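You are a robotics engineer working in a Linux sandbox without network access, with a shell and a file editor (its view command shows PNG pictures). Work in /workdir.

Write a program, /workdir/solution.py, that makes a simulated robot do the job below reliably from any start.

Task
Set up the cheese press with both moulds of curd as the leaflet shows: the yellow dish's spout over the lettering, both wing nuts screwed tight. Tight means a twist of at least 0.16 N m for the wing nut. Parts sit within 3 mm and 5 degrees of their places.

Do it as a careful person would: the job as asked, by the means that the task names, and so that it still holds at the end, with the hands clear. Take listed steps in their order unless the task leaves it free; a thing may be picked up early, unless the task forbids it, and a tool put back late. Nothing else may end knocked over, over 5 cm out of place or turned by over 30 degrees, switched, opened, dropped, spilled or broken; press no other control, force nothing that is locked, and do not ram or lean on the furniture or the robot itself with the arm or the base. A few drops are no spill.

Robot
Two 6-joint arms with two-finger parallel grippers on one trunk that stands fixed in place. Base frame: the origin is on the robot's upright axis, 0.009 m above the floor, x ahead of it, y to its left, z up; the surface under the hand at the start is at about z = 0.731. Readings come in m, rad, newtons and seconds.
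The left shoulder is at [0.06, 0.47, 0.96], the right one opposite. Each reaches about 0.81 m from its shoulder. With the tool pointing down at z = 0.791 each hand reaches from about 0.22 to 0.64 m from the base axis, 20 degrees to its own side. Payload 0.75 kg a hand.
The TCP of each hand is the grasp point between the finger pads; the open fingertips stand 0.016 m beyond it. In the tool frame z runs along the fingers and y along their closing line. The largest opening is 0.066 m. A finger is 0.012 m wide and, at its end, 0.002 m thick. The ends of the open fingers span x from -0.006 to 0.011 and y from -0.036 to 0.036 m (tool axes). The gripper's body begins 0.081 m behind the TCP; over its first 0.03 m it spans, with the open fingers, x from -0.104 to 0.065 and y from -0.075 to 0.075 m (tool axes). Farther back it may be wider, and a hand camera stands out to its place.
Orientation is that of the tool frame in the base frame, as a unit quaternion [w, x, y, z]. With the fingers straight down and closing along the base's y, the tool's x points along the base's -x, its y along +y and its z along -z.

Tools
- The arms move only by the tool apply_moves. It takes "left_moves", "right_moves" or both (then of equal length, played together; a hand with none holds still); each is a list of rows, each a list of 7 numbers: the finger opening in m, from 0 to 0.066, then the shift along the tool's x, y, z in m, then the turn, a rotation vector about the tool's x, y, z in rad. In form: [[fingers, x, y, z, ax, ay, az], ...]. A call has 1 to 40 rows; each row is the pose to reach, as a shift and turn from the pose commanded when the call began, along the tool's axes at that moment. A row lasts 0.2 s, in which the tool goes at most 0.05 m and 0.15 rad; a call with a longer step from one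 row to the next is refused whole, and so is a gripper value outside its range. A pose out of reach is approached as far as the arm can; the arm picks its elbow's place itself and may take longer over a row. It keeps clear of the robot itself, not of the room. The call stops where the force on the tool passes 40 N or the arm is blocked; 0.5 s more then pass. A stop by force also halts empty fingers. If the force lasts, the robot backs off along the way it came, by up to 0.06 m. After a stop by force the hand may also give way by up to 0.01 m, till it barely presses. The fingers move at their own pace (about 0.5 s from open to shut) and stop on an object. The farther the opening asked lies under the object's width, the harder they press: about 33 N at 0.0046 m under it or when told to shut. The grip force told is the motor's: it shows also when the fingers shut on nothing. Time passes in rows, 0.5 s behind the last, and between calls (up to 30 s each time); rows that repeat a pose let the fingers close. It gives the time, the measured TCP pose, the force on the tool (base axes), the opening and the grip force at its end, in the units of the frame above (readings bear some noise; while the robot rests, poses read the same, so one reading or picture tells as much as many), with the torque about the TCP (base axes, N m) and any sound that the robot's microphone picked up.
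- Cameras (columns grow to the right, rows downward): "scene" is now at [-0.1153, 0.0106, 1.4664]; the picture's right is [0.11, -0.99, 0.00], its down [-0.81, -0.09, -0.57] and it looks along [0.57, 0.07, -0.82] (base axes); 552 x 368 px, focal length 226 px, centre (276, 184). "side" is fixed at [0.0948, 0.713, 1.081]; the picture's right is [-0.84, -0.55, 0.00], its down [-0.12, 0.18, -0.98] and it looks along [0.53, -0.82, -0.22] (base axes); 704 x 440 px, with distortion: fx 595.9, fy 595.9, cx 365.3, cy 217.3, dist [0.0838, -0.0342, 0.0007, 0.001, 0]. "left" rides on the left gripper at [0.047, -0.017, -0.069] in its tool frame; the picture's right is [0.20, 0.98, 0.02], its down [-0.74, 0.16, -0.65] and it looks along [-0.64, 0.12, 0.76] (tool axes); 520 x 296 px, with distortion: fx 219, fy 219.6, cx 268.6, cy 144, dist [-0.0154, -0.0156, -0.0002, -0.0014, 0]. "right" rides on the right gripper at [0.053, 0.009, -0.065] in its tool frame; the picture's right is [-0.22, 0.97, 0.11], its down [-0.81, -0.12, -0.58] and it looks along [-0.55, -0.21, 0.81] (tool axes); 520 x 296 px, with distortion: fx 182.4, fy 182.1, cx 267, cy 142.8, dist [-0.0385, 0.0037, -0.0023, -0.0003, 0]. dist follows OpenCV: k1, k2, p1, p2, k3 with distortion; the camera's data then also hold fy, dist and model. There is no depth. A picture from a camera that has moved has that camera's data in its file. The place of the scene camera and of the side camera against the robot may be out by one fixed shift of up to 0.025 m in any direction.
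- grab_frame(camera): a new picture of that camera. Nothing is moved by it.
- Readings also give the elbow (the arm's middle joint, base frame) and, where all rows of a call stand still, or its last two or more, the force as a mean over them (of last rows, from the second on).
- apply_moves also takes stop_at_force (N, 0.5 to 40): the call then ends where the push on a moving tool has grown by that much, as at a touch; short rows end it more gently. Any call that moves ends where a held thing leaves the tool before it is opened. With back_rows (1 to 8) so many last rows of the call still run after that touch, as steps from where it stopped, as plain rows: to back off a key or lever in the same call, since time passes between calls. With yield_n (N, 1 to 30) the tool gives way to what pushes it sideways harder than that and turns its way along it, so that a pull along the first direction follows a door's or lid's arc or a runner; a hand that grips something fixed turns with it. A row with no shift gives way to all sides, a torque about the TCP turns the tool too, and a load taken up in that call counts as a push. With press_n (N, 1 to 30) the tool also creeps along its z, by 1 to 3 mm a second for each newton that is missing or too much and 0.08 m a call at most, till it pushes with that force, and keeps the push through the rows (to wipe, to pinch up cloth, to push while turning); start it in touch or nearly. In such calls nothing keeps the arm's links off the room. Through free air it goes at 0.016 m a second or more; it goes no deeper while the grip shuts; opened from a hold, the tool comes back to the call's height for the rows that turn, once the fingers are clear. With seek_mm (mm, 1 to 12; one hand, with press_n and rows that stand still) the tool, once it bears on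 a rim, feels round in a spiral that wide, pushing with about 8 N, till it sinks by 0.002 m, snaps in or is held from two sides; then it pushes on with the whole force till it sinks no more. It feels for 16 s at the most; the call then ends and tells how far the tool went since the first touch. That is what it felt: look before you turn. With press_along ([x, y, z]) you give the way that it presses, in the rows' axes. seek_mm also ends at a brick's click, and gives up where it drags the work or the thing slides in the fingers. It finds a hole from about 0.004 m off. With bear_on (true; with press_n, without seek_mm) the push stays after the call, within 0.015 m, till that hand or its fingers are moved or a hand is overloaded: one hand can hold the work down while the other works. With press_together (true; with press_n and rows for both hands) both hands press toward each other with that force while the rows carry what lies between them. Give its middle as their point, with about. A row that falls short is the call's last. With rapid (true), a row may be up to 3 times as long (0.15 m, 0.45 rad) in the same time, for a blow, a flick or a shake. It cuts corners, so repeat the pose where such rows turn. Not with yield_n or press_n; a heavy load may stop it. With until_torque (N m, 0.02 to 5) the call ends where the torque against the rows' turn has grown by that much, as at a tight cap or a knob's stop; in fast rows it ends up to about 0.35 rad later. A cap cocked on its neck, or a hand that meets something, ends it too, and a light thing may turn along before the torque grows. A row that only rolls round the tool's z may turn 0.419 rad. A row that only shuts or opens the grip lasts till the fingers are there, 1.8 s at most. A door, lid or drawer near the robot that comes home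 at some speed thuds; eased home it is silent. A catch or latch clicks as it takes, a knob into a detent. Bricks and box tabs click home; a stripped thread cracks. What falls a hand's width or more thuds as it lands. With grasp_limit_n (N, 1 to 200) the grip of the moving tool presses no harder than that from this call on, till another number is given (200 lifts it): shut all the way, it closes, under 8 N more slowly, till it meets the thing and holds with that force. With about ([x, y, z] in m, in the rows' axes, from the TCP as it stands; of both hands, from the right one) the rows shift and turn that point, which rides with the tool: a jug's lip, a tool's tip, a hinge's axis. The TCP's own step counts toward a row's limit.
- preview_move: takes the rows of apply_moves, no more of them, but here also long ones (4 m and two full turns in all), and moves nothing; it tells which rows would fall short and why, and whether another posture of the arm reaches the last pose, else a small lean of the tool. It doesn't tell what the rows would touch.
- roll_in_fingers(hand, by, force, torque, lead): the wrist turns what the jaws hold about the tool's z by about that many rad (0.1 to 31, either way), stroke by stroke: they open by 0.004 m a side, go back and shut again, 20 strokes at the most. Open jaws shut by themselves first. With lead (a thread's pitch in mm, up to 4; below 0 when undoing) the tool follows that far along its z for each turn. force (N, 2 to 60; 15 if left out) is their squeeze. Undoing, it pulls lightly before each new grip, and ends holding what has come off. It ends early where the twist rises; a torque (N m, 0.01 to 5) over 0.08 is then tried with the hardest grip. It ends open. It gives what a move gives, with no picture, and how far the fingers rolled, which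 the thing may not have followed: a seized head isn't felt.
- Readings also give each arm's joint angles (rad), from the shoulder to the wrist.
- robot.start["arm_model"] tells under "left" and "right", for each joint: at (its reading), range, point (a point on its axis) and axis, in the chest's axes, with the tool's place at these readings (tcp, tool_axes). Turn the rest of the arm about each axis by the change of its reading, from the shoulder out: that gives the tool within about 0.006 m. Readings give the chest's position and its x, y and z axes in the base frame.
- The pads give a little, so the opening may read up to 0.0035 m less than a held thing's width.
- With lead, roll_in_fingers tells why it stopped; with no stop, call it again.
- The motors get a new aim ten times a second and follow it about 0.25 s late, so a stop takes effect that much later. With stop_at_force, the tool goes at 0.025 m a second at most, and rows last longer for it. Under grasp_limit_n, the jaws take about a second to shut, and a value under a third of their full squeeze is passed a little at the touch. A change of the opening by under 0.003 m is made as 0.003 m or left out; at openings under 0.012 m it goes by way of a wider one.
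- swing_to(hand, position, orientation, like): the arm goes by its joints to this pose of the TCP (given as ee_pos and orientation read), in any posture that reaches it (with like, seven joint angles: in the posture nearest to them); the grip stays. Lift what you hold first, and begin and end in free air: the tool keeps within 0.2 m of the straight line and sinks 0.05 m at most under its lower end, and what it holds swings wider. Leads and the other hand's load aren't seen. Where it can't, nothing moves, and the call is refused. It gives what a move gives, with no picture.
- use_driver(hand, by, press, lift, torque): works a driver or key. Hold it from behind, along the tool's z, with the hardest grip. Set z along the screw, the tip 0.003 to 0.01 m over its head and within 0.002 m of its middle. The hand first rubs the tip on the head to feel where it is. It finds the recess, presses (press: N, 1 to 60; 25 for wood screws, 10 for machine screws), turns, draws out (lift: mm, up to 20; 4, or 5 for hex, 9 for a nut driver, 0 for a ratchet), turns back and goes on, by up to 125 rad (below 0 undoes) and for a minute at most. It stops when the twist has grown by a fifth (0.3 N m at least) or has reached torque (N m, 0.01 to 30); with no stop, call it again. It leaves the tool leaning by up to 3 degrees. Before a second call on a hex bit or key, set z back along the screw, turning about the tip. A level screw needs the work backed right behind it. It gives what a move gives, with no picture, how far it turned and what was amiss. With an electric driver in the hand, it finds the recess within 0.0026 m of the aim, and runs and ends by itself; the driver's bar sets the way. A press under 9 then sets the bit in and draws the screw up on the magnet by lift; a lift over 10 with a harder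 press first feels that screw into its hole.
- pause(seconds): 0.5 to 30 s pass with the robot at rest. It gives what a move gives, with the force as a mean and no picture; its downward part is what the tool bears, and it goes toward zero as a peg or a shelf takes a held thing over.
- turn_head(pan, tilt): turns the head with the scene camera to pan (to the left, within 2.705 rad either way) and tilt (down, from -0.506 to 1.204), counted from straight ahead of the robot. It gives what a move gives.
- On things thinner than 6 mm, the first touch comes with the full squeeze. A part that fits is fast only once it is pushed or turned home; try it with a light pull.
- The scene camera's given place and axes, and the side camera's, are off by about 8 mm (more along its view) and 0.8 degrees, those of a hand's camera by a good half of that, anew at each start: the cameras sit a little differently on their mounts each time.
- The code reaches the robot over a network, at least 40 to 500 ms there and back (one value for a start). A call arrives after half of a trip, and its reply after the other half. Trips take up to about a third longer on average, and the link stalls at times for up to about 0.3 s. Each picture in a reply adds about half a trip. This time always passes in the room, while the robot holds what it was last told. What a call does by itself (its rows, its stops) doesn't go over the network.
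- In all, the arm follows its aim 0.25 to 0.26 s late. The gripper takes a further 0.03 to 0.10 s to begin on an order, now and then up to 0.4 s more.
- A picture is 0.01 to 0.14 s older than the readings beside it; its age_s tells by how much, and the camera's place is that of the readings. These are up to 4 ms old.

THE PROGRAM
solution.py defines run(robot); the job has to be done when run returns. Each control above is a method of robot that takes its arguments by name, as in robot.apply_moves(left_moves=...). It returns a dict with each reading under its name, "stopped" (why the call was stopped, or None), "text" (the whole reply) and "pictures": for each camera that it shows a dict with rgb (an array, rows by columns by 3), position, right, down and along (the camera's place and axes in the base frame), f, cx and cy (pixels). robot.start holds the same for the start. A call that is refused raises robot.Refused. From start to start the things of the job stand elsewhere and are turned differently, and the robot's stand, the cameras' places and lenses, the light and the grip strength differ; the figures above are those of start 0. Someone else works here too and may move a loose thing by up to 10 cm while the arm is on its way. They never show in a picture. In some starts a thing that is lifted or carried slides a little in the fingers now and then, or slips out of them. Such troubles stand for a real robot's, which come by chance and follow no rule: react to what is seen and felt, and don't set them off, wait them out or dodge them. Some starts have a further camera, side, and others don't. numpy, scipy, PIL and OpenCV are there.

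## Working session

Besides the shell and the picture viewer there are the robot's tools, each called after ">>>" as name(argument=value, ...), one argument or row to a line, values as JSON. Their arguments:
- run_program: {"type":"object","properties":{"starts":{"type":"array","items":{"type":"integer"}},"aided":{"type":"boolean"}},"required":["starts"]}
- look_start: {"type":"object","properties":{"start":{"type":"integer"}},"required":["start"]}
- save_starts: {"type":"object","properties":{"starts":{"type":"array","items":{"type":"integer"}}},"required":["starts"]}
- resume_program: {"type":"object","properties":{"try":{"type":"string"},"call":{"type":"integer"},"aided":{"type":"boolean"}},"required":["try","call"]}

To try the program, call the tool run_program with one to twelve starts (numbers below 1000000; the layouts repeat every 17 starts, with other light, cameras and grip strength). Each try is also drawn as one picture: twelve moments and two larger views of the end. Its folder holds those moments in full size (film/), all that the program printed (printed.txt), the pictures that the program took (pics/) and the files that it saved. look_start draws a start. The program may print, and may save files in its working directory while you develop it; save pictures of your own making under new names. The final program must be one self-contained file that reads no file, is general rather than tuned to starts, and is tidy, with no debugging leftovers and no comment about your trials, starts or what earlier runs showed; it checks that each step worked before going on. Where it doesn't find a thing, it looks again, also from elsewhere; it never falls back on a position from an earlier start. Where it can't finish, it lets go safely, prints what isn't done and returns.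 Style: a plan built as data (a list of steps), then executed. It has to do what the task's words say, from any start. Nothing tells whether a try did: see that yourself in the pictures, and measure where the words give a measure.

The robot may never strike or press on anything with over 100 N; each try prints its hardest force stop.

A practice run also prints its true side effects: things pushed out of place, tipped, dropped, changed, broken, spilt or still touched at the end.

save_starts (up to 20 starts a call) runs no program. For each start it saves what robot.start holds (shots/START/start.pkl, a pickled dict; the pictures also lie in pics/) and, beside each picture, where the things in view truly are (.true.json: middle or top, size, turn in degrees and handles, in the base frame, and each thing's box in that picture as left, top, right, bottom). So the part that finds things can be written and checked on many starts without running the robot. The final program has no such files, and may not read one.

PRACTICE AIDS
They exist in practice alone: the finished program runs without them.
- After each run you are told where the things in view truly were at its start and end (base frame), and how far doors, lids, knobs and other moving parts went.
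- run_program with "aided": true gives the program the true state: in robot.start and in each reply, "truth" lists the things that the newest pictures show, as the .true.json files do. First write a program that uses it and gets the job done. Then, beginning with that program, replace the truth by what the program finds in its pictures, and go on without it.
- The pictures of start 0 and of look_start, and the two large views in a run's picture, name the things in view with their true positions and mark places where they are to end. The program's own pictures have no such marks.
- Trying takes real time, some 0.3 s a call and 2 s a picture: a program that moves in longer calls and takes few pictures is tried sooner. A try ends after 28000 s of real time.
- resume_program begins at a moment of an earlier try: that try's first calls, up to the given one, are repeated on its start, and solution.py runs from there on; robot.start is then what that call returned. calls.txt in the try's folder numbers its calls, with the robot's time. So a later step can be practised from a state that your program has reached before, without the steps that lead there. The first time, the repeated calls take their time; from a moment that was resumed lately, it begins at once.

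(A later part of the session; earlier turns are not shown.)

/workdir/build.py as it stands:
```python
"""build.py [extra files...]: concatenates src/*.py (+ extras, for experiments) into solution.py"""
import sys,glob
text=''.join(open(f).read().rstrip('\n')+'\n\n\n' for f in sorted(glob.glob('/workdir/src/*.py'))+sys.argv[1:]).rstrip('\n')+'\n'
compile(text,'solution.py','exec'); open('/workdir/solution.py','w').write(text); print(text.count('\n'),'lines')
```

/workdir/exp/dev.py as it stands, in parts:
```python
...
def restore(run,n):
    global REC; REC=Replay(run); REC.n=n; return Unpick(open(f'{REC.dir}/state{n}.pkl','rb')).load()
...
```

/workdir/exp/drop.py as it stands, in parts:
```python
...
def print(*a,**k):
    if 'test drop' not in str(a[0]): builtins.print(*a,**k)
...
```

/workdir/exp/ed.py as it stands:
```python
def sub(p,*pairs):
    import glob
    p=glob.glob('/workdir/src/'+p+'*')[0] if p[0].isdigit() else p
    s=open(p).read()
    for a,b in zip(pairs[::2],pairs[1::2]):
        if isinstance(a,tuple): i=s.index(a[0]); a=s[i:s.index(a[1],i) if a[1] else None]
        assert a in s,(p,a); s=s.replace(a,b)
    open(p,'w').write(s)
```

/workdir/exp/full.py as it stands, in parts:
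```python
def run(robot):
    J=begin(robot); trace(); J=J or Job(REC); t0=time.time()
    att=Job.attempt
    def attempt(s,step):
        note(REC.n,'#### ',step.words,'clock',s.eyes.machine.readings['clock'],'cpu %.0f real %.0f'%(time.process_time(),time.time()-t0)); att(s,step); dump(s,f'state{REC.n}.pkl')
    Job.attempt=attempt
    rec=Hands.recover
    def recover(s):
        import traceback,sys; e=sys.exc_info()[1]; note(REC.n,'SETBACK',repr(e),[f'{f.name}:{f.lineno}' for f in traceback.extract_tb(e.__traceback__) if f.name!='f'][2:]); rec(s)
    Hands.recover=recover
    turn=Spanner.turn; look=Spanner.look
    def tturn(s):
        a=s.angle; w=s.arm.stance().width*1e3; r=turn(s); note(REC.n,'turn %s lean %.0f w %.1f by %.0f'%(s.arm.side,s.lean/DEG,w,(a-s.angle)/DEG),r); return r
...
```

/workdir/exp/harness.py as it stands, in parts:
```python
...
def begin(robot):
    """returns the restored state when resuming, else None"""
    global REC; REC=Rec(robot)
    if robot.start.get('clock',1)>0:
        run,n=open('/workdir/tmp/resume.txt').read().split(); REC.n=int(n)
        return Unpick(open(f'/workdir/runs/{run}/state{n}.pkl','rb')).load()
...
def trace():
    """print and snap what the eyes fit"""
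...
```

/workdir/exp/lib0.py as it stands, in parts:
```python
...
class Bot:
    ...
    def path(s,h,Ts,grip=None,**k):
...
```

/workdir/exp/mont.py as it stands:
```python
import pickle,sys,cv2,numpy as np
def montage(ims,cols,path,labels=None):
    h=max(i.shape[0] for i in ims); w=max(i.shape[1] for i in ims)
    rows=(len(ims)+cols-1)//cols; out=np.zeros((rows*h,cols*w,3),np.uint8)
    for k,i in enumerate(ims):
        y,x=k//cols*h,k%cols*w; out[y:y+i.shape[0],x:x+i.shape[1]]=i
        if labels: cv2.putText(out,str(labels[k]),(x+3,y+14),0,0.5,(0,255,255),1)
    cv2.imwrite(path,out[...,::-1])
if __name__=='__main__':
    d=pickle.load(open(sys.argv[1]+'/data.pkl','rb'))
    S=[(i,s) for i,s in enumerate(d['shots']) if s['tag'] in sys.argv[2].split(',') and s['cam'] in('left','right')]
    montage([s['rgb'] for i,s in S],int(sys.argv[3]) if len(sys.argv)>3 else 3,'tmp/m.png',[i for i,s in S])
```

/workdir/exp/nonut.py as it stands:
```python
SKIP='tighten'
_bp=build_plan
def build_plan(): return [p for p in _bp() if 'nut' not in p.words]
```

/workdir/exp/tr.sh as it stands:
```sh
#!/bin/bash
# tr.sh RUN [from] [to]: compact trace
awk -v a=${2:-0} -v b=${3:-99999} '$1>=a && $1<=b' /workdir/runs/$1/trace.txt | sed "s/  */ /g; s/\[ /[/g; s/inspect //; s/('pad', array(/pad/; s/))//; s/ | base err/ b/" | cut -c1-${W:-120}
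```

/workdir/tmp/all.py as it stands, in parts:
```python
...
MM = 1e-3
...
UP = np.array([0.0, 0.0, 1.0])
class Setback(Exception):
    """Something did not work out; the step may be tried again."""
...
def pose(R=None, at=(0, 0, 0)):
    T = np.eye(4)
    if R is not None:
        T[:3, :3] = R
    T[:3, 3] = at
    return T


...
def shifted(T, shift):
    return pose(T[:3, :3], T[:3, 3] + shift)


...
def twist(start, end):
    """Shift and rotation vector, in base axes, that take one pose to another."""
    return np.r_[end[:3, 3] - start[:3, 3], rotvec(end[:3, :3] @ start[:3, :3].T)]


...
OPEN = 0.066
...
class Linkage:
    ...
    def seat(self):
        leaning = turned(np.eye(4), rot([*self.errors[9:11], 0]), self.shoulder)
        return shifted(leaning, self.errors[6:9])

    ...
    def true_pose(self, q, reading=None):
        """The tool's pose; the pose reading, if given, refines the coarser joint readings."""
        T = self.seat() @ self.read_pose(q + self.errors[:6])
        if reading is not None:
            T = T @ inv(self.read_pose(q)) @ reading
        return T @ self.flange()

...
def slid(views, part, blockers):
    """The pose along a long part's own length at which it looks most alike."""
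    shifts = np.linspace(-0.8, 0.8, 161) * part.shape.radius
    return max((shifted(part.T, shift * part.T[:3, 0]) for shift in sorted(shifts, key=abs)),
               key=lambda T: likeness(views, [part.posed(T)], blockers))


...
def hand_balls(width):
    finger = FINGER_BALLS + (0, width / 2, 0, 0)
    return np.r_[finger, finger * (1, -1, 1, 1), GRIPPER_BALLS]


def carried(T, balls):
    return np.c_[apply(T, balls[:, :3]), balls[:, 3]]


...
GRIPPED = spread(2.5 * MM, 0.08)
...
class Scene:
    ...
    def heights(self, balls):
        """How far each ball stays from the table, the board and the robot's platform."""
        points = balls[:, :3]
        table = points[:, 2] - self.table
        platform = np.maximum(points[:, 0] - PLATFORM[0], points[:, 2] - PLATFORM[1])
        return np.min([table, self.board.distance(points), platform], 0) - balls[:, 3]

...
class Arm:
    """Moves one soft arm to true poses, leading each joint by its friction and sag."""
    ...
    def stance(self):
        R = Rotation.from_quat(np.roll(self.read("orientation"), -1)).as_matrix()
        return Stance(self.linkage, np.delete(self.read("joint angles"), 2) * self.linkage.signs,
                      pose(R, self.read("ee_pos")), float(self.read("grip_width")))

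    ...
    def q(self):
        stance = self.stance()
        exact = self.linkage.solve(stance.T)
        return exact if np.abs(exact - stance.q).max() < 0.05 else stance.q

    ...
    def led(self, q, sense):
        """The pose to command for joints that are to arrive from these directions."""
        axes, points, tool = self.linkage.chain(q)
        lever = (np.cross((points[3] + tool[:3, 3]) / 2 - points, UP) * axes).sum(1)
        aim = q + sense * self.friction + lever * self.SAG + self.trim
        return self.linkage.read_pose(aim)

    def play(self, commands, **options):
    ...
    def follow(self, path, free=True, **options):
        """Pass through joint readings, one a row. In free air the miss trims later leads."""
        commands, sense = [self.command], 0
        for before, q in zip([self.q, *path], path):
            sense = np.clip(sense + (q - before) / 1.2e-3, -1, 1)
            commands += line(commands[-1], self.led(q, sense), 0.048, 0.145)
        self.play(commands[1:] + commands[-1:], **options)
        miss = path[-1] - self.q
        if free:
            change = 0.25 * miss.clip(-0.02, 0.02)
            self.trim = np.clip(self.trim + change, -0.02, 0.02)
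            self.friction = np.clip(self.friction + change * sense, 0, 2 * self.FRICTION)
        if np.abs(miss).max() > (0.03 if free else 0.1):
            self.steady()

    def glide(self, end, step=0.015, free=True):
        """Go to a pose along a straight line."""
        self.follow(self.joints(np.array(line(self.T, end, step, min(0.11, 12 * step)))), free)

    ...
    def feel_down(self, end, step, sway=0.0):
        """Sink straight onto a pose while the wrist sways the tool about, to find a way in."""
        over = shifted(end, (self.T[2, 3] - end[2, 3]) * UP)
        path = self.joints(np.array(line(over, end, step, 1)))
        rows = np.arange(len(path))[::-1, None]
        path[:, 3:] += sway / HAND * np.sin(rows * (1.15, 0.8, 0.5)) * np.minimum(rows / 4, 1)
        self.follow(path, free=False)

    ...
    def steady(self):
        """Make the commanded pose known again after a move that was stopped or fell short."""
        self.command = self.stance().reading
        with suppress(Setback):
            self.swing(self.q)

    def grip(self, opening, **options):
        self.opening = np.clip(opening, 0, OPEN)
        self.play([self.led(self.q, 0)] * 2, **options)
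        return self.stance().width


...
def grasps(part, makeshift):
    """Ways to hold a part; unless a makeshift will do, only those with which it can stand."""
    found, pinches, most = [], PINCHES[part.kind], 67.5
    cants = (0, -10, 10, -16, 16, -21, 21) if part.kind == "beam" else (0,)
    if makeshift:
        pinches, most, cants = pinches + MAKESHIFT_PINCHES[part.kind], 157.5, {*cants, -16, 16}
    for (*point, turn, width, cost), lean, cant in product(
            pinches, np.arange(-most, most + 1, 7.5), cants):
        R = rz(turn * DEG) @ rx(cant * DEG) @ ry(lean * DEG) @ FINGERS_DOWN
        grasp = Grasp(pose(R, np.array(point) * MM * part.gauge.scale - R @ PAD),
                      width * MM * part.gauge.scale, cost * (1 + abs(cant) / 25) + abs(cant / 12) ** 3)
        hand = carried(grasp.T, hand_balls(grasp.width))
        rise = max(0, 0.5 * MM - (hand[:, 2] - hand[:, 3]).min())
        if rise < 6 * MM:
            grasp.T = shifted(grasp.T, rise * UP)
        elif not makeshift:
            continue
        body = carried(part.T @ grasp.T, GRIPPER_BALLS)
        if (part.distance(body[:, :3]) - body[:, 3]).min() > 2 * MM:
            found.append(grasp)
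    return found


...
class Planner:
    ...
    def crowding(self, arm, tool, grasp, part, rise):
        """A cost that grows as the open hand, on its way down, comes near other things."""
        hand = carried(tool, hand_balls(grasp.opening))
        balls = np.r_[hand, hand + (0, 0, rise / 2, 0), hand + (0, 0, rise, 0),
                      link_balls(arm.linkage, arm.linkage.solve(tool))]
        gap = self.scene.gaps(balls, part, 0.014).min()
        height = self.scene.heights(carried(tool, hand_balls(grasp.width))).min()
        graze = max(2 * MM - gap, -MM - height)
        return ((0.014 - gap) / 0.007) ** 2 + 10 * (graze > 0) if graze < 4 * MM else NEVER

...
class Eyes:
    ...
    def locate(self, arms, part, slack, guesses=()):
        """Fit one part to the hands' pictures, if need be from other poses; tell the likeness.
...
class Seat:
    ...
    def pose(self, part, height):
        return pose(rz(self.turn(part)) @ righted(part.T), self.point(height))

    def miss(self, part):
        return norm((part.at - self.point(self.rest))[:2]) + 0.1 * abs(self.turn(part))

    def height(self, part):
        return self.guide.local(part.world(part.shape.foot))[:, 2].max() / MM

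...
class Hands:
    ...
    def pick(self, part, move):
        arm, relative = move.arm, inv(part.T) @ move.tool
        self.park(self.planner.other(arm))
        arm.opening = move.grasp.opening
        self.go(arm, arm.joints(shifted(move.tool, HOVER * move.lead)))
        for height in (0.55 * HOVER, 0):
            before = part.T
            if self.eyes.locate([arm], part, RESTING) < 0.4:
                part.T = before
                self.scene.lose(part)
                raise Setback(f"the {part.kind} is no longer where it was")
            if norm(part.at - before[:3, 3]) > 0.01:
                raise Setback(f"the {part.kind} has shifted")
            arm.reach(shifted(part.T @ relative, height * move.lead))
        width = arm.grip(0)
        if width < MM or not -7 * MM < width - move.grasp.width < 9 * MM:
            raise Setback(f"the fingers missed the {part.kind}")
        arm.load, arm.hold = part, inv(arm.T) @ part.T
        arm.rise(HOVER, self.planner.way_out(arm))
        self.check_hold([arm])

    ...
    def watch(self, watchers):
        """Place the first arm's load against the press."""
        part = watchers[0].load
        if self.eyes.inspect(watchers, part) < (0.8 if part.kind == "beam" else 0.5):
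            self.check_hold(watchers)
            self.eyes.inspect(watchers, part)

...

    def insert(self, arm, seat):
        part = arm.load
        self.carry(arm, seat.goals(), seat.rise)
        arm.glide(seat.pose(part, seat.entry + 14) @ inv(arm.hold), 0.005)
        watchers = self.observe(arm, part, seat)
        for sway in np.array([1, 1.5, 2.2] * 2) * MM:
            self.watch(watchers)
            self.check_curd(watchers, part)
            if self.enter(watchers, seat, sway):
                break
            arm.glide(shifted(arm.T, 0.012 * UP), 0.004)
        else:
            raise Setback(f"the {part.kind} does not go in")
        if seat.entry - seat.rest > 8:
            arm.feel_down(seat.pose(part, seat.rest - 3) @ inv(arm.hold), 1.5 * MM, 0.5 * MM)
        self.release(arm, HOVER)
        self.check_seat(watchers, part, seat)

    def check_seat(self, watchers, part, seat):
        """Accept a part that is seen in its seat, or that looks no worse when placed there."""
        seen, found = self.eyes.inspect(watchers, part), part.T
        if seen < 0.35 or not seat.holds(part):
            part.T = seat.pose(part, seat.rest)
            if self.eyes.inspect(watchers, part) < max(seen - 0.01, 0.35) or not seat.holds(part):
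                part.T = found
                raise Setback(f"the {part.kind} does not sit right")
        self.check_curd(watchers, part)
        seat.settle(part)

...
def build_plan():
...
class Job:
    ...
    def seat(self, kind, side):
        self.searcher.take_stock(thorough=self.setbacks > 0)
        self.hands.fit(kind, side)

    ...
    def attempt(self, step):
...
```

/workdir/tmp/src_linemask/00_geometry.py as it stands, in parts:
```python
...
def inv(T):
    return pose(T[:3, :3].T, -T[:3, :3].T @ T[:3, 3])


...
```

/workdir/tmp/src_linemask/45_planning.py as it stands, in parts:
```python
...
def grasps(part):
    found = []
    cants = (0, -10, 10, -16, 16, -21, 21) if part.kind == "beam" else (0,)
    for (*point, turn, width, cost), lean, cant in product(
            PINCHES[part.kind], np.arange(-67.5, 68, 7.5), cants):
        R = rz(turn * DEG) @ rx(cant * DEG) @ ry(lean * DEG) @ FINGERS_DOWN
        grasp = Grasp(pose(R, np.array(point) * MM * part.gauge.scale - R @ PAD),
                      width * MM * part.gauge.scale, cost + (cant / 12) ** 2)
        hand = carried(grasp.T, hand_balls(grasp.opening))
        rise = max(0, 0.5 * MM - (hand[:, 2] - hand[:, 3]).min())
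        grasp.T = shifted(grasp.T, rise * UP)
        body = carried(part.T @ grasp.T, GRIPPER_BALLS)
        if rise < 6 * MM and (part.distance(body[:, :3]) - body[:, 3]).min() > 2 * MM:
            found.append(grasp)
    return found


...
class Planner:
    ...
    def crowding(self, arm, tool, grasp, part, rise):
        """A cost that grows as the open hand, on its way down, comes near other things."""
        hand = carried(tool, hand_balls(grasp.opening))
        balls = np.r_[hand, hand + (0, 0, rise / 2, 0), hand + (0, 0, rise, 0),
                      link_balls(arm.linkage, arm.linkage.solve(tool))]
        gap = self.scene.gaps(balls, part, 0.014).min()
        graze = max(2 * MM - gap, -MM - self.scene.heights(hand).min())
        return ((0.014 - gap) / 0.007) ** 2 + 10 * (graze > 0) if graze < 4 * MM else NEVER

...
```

View /workdir/tmp/m.png

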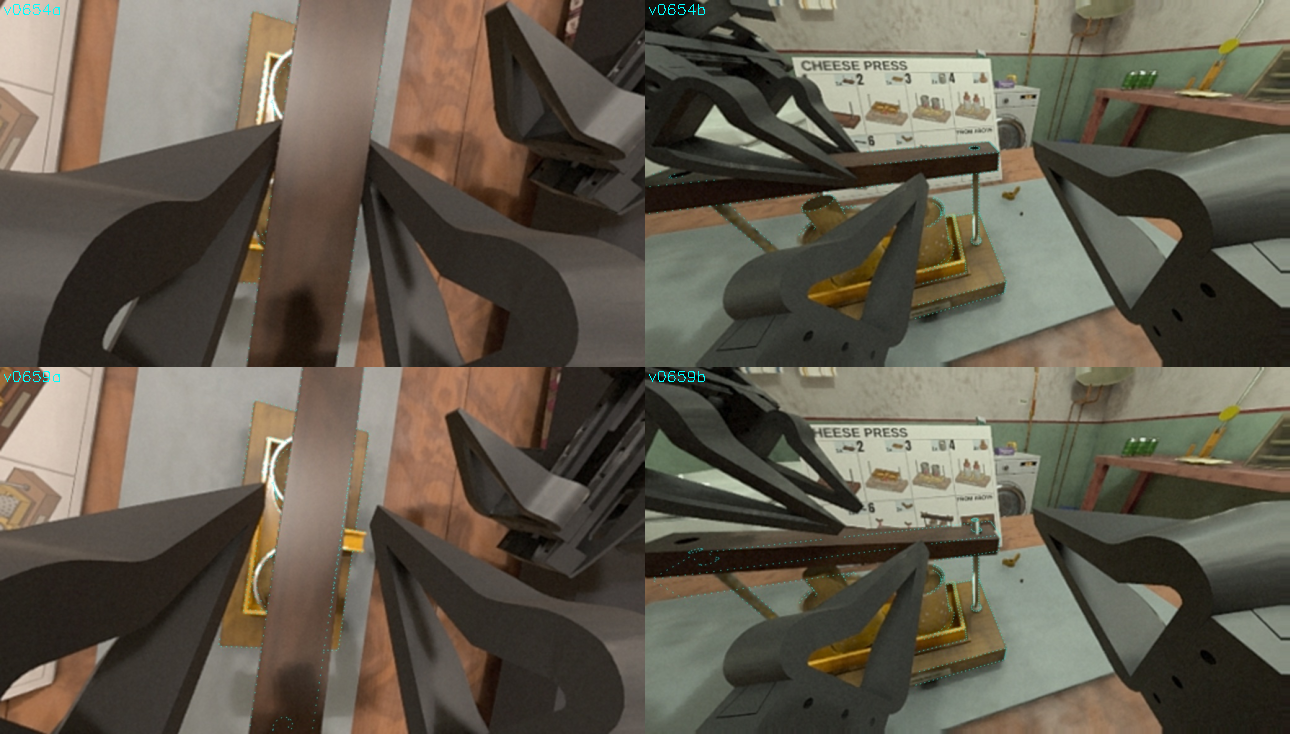

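```bash
cd /workdir && awk '($1>=582 && $1<=591)' runs/038_start60/log.txt | cut -c1-150; cd exp; cat > c6.py <<'EOF'
"""c6.py RUN n0 n1: replay, print aims and misses of follow"""
from dev import *
import dev,io,contextlib
run,n0,n1=sys.argv[1],int(sys.argv[2]),int(sys.argv[3]); old=Arm.follow; O=sys.stdout
def follow(s,p,*a,**k):
    try: old(s,p,*a,**k)
    finally:
        d=twist(s.T,s.linkage.true_pose(p[-1]))
        if n0<=dev.REC.n<=n1: print(dev.REC.n,s.side,len(p),'elbow %.2f'%s.q[2],(d[:3]*1e3).round(1),((p[-1]-s.q)*1e3).round(),'trim',(s.trim*1e3).round(),'fr',(s.friction*1e3).round(),file=O)
        if dev.REC.n>n1: sys.exit()
Arm.follow=follow
L=[l for l in open(f'/workdir/runs/{run}/trace.txt') if '####' in l]
for l,m in zip(L,L[1:]):
    n=int(l.split()[0])
    if int(m.split()[0])>n0 and n<n1:
        if len(sys.argv)>4 and not os.path.exists(f'/workdir/runs/{run}/state{n}.pkl'): os.system(f'cp /workdir/runs/{sys.argv[4]}/state{n}.pkl /workdir/runs/{run}/')
        J=restore(run,n); step=[p for p in build_plan() if p.words in l][0]
        with contextlib.redirect_stdout(io.StringIO()): J.attempt(step)
EOF
python c6.py 039_start60 575 657 036_start60
```

```text
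582 apply_moves right {'right_moves': 4} 1436.5 None [0.6588, -0.1764, 0.7948] [-17.4, -5.6, 2.6] [0.08, -0.19, -0.11] 0.0438 0.0 []
583 apply_moves right {'right_moves': 3} 1437.8 None [0.6592, -0.1793, 0.7939] [-9.8, -3.2, 1.7] [0.04, -0.12, -0.04] 0.0438 0.0 []
584 apply_moves right {'right_moves': 2} 1438.8 None [0.6621, -0.1785, 0.7978] [2.2, 1.7, 1.5] [-0.16, 0.2, 0.11] 0.0438 0.0 []
587 apply_moves right {'right_moves': 5} 1442.1 None [0.6692, -0.1782, 0.7748] [-16.9, -5.7, 2.1] [0.13, -0.17, -0.12] 0.0438 0.1 []
588 apply_moves right {'right_moves': 2} 1443.1 None [0.6695, -0.1783, 0.7751] [10.0, 4.3, -5.4] [0.04, 0.03, 0.03] 0.0438 0.0 []
589 apply_moves right {'right_moves': 2} 1444.1 None [0.6697, -0.178, 0.7755] [20.7, 7.3, -5.4] [-0.15, 0.19, 0.09] 0.0438 0.1 []
590 apply_moves right {'right_moves': 2} 1445.1 None [0.6745, -0.1761, 0.7864] [-17.4, -7.6, 2.1] [0.15, -0.16, -0.04] 0.0312 32.7 []
591 apply_moves right {'right_moves': 7} 1447.3 None [0.6781, -0.1753, 0.8312] [10.8, 4.1, -6.5] [0.12, -0.14, -0.06] 0.0308 33.3 []
578 left 47 elbow 1.80 [-1.1  2.5  0.7] [ 3.  3. -6.  9.  8. -0.] trim [-2. 12.  3.  5. -1. -6.] fr [ 2. 13.  9.  4.  5.  3.]
579 right 39 elbow 0.88 [ 0.6 -3.2 -0.6] [-5. -2.  5. -1. -1. -7.] trim [ 13. -17.  20. -20. -18.   8.] fr [ 4. 15. 11.  4.  6.  3.]
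582 right 3 elbow 0.80 [-0.1 -3.8 -3.4] [-4. -1. 13. -2. -8. -4.] trim [ 12. -17.  20. -20. -20.   7.] fr [ 4. 15.  7.  4.  4.  4.]
583 right 2 elbow 0.82 [-0.4 -2.   0.2] [-4. -1. -0.  3.  9. -6.] trim [ 11. -17.  20. -19. -18.   6.] fr [ 4. 15.  7.  3.  2.  6.]
584 right 1 elbow 0.81 [ 0.3 -1.1 -0.3] [-2. -2.  6.  2. -6. -3.] trim [ 11. -18.  20. -19. -19.   5.] fr [ 4. 16.  7.  4.  0.  6.]
588 right 3 elbow 0.70 [-3.4 -2.6 -1.9] [ -7. -10.  26.  23.  -1. -16.] trim [  9. -20.  20. -16. -20.   1.] fr [ 4. 12.  2.  1.  0.  2.]
589 right 2 elbow 0.75 [ 0.6 -2.2 -3. ] [ -8.  16. -24.  13.  23.   8.] trim [  8. -16.  15. -13. -15.   3.] fr [4. 8. 0. 5. 0. 0.]
590 right 1 elbow 0.74 [-0.2 -3.2 -6.8] [ -8.  17. -12.  12.  11.  -0.] trim [  6. -12.  12. -10. -12.   3.] fr [ 4. 12.  3.  6.  3.  0.]
593 right 6 elbow 0.75 [-0.5  0.5 -3.2] [ -4.  11. -11.  18.  10.  -5.] trim [  5.  -9.   9.  -5. -10.   1.] fr [4. 9. 6. 2. 5. 0.]
594 right 24 elbow 1.82 [ 1.1 -0.1  0.1] [-3.  8. -9.  6.  9. -1.] trim [ 4. -7.  7. -4. -7.  1.] fr [4. 7. 3. 0. 8. 0.]
596 right 24 elbow 0.91 [ 2.7 -4.5 -7.3] [-11.  26. -29.   6.  20.   1.] trim [ 1. -2.  2. -2. -3.  2.] fr [ 1. 12.  8.  2.  3.  0.]
599 right 24 elbow 1.82 [ 0.2 -1.3  0.7] [-6.  3. -5.  4.  4. -9.] trim [-0. -1.  0. -1. -2. -1.] fr [ 3. 12.  7.  1.  4.  3.]
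601 left 27 elbow 0.88 [ 0.5  3.9 -3.9] [  6.   1.  10. -10.  -3.   8.] trim [-1. 12.  6.  3. -1. -4.] fr [ 0. 13.  7.  6.  6.  5.]
604 left 3 elbow 0.81 [ 1.   3.4 -3.9] [  6.   2.  10. -20.  -7.  23.] trim [ 0. 12.  8. -2. -3.  1.] fr [ 2. 14.  4.  6.  4.  8.]
605 left 2 elbow 0.82 [-0.4  1.6 -2.6] [ 2.  2.  2. -1.  4. -3.] trim [ 1. 13.  9. -2. -2.  0.] fr [ 2. 14.  5.  6.  3.  7.]
606 left 1 elbow 0.82 [ 1.5 -0.9  4.4] [ -2.  -8.   5.  -2. -13.  13.] trim [ 1. 11. 10. -3. -6.  3.] fr [ 2. 12.  6.  6.  0.  4.]
609 left 3 elbow 0.73 [-0.4  0.6 -2.2] [ 1.  4. -1. -6.  3. -6.] trim [ 1. 12. 10. -4. -5.  2.] fr [ 2. 13.  6.  4.  1.  2.]
610 left 1 elbow 0.73 [-0.5  1.1 -2.1] [ 0. -1.  8. -2. -5.  8.] trim [ 1. 12. 12. -5. -6.  4.] fr [ 2. 13.  5.  5.  0.  1.]
611 left 1 elbow 0.73 [-0.3  1.6 -2.3] [ 1. -0.  6.  2. -2. -0.] trim [ 1. 12. 14. -4. -7.  4.] fr [ 3. 13.  6.  4.  1.  0.]
613 left 6 elbow 0.75 [ 1.8 -1.4  8.7] [ 0. -9. -4. -4.  1. -3.] trim [ 1.  9. 13. -5. -6.  3.] fr [ 3. 16.  5.  3.  1.  1.]
616 left 15 elbow 1.45 [-1.4 -0.9  1.9] [-0. -3. -0.  7.  8. -1.] trim [ 1.  9. 12. -4. -4.  3.] fr [ 2. 16.  5.  2.  3.  1.]
619 left 14 elbow 1.41 [-1.  -0.7 -2.2] [-2.  4. -0.  0. -1. 11.] trim [ 1.  9. 12. -4. -4.  3.] fr [ 2. 16.  5.  2.  3.  1.]
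621 left 6 elbow 1.44 [-0.2 -0.  -0.7] [-0.  1.  1. -1. -1. -1.] trim [ 1.  9. 13. -4. -5.  3.] fr [ 2. 16.  5.  1.  3.  1.]
622 left 34 elbow 0.89 [-0.8  1.  -1.5] [ 1.  1.  1.  0.  6. -2.] trim [ 1.  9. 13. -4. -3.  2.] fr [ 2. 16.  5.  2.  1.  2.]
625 left 3 elbow 0.87 [ 1.1  0.2 -0.2] [ 2.  4. -5. -7.  1.  7.] trim [ 2. 10. 12. -6. -3.  4.] fr [ 3. 17.  6.  3.  1.  3.]
628 left 3 elbow 0.82 [ 0.5 -0.2  0.1] [-0. -1.  2. -3. -6. -0.] trim [ 2. 10. 12. -6. -5.  4.] fr [ 3. 17.  6.  4.  3.  3.]
630 left 6 elbow 0.84 [ 1.4 -0.8  2.5] [ 0. -0. -6. -0. -0. -1.] trim [ 2. 10. 11. -6. -5.  3.] fr [ 3. 17.  4.  4.  3.  3.]
633 left 12 elbow 0.61 [4.6 3.2 4.7] [  9.   1. -15.   1.  11.   1.] trim [ 4. 10.  7. -6. -2.  4.] fr [ 0. 17.  0.  4.  0.  3.]
636 left 2 elbow 0.52 [ 0.7 -0.3  3. ] [ 3. -3. -1. -9. -2.  5.] trim [ 5.  9.  7. -8. -3.  5.] fr [ 1. 16.  1.  6.  0.  2.]
638 right 36 elbow 1.95 [ 0.4  1.2 -0.9] [ 0.  6. -5. -3.  2. -2.] trim [-0.  0. -1. -2. -1. -1.] fr [ 3. 13.  8.  1.  4.  2.]
641 left 1 elbow 0.40 [-1.8 -0.7  2.2] [ -2. -16.  26.  -3. -12.   3.] trim [ 4.  5. 12. -9. -6.  6.] fr [ 1. 12.  0.  6.  0.  1.]
642 left 1 elbow 0.42 [-0.4 -0.3  2.2] [-3. -8.  7.  7. -4. -0.] trim [ 4.  3. 13. -8. -7.  6.] fr [ 1. 14.  2.  4.  1.  1.]
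643 left 1 elbow 0.43 [-1.6 -0.9  1.4] [-3. -2. -2.  2.  4. -6.] trim [ 3.  3. 13. -7. -6.  4.] fr [ 2. 15.  1.  5.  0.  1.]
646 left 1 elbow 0.41 [-2.1 -1.4 -0.6] [-2.  1.  2. -5.  0.  3.] trim [ 2.  3. 13. -8. -6.  5.] fr [ 2. 15.  1.  6.  0.  1.]
648 left 1 elbow 0.39 [ 0.  -0.3 -2. ] [ -2.  -7.  20.   3. -15.   1.] trim [  2.   0.  18.  -8. -10.   6.] fr [ 3. 14.  6.  6.  0.  2.]
649 left 1 elbow 0.40 [ 0.2 -1.3  1.2] [ -2.  -5.   8.  -1. -12.  -1.] trim [  1.  -1.  20.  -9. -13.   6.] fr [ 3. 15.  8.  6.  3.  2.]
652 left 21 elbow 0.51 [ 0.9 -1.1  5.6] [ -1.   4. -26.   5.  12. -11.] trim [  1.  -1.  20.  -9. -13.   6.] fr [ 3. 15.  8.  6.  3.  2.]
655 left 15 elbow 0.62 [  0.3   0.8 -12.5] [ -4.  22. -13.  24.   4. -14.] trim [  1.  -1.  20.  -9. -13.   6.] fr [ 3. 15.  8.  6.  3.  2.]
657 left 6 elbow 0.49 [0.3 0.3 5. ] [  0.   2. -20.   4.  15.  -8.] trim [  2.  -0.  15.  -8. -10.   4.] fr [ 3. 15. 13.  6.  7.  4.]
```

```bash
cd /workdir/exp && grep -n "grip(" ../src/*.py | grep -v "def \|next_grip" && python - <<'EOF'
from ed import sub
sub('45',
'        hand = carried(grasp.T, hand_balls(grasp.width))\n','        hand = carried(grasp.T, hand_balls(grasp.opening))\n',
'''        height = self.scene.heights(carried(tool, hand_balls(grasp.width))).min()
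        graze = max(2 * MM - gap, -MM - height)
''','''        graze = max(2 * MM - gap, -MM - self.scene.heights(hand).min())
''')
sub('40','''        miss = path[-1] - self.q
        if free:
            change = 0.25 * miss.clip(-0.02, 0.02)
''','''        miss = path[-1] - self.q
        worst = np.abs(miss).max()
        if free:
            change = 0.25 * miss / max(1, worst / 0.02)
''','        if np.abs(miss).max() > (0.03','        if worst > (0.03',
('    def grip(self',None),'''    def grip(self, opening, sink=0.0):
        self.opening = np.clip(opening, 0, OPEN)
        self.play([shifted(self.led(self.q, 0), -sink * UP)] * 2)
        return self.stance().width
''')
sub('60','''        width = arm.grip(0)
''','''        wedge = abs(relative[2, 1]) * (part.kind == "beam")    # slanting pads would ride up
        width = arm.grip(0, sink=0.025 * wedge)
''',
'''    def insert(self''','''    def slide_home(self, watchers, seat):
        """Lower the load along its guide; where it binds, ease it back and level it."""
        arm, part = watchers[0], watchers[0].load
        for sway in np.array([0.5, 1, 1.5, 1, 2]) * MM:
            arm.feel_down(seat.pose(part, seat.rest - 3) @ inv(arm.hold), 1.5 * MM, sway)
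            self.watch(watchers)
            if seat.height(part) < seat.rested + 1:
                return
            arm.glide(seat.pose(part, seat.height(part) + 2) @ inv(arm.hold), 2 * MM, free=False)

    def insert(self''',
'''            arm.feel_down(seat.pose(part, seat.rest - 3) @ inv(arm.hold), 1.5 * MM, 0.5 * MM)
''','''            self.slide_home(watchers, seat)
''',
'''                part.T = found
                raise Setback(f"the {part.kind} does not sit''','''                part.T = found
                self.eyes.locate(watchers, part, GRIPPED)
                raise Setback(f"the {part.kind} does not sit''')
sub('full.py',"J=begin(robot); trace(); J=J or","J=begin(robot); trace()\n    for a in J.eyes.arms if J else ():\n        if np.abs(a.trim).max()>.015: a.trim=0*a.trim; a.steady()\n    J=J or")
EOF
cd ..; python build.py exp/harness.py exp/full.py exp/nonut.py; echo "036_start60 575" > tmp/resume.txt
```

```text
../src/60_handling.py:108:        width = arm.grip(0)
../src/60_handling.py:161:        arm.grip(arm.stance().width + 0.014)
../src/60_handling.py:249:                    if arm.load and arm.grip(0) < MM:
../src/65_screwing.py:95:        return self.arm.grip(0) > MM
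../src/65_screwing.py:125:            self.arm.grip(OPEN)
2607 lines
```

>>> resume_program(
  try="036_start60",
  call=575,
  aided=true,
)

```text
start 60: the program ran to its end; ended at 1535 s after 62 calls; force stops 0; side effects: none; picture: runs/041_start60/film.png
truly, at the start (base frame, m): whey dish middle [0.345, 0.186, 0.753], turned -127.0 degrees; filled curd mould middle [0.516, 0.172, 0.779], turned 75.0 degrees; wooden follower middle [0.416, -0.23, 0.769], turned 20.0 degrees; filled curd mould middle [0.651, 0.194, 0.779], turned 6.0 degrees; wooden follower middle [0.501, -0.429, 0.769], turned -30.0 degrees; press beam middle [0.66, -0.064, 0.754], turned 96.0 degrees; wing nut middle [0.64, -0.267, 0.756], turned -67.0 degrees; wing nut middle [0.629, -0.463, 0.756], turned 153.0 degrees; cheese press base middle [0.497, -0.061, 0.829], turned -86.0 degrees; press parts board middle [0.536, -0.059, 0.743], turned -86.0 degrees
truly, at the end (base frame, m): whey dish middle [0.483, -0.062, 0.79], turned -85.0 degrees; filled curd mould middle [0.501, -0.101, 0.818], turned -44.0 degrees; wooden follower middle [0.495, -0.019, 0.857], turned 105.0 degrees; filled curd mould middle [0.495, -0.019, 0.818], turned 53.0 degrees; wooden follower middle [0.501, -0.1, 0.857], turned 69.0 degrees; press beam middle [0.498, -0.061, 0.891], turned 94.0 degrees; wing nut middle [0.64, -0.267, 0.756], turned -67.0 degrees; wing nut middle [0.629, -0.463, 0.756], turned 153.0 degrees
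undone []
```

```bash
cd /workdir && W=150 exp/tr.sh 041_start60 575 760 | head -40
```

```text
576 #### lower the beam over the studs clock 1412.6 cpu 0 real 0
577 == transfer beam right pad [-112.8 0. 13.6] lean 30 cant -21 cost 71.7 [628.8 -85.4 744.1]
582 locate beam 0.69 err [-1. -1.4 0.2] tilt 0.1/0 w 43.8 
586 locate beam 0.69 err [-1.2 -1.5 0.4] tilt 0.2/0 w 43.8 
591 locate beam 0.76 err [-1.1 -1.7 -0.2] tilt 18.0/18 w 30.9 pad[-116.8, 0.3, 17.8]
594 locate beam 0.75 err [-1.5 -1.6 -0.3] tilt 9.0/9 w 30.7 pad[-116.7, -0.2, 17.7]
597 == transfer beam right pad [0. 0. 12.3] lean 41 cant 17 cost 12.2 
600 locate beam 0.84 err [-1.7 -1.6 0.3] tilt 0.9/0 w 44.7 
605 locate beam 0.85 err [-1.2 -1.5 0.3] tilt 1.1/0 w 44.7 
610 locate beam 0.91 err [-3. -2.4 -1.1] tilt 6.2/17 w 30.4 pad[0.9, -0.7, 13.4]
613 locate beam 0.88 err [-2.3 -1.6 -0.1] tilt 6.4/11 w 30.4 pad[0.7, -0.3, 12.9]
619 beam 0.86 [-0.1 -1.9 183.6] 0.3 err [-1.1 -0.5 0.6] tilt 3.7/4 b [-1.8 -1.5 -0.1]
624 beam 0.86 [0.9 1.3 179.1] -0.4 err [-1.5 -0.1 0.9] tilt 0.2/0 b [-1.8 -1.4 -0.4]
627 beam 0.87 [-0.7 1.2 161.1] -0.1 err [-1.1 -0.5 0.7] tilt 1.2/1 b [-2.1 -1.4 -0.1]
630 beam 0.81 [-0.7 1.2 141.1] 0.0 err [-0.8 -0.5 0.2] tilt 0.5/0 b [-1.8 -1.4 -0.1]
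634 beam 0.78 [-0.7 1.4 140.7] -0.1 err [-0.5 -0.8 -0.1] tilt 0.5/0 b [-1.6 -1.7 0. ]
634 #### take the hands away clock 1519.5 cpu 22 real 140
637 #### end cpu 22 real 149
```

```bash
cd /workdir && cp -r src tmp/src_bak6
python build.py exp/harness.py exp/full.py
```

```text
2602 lines
```

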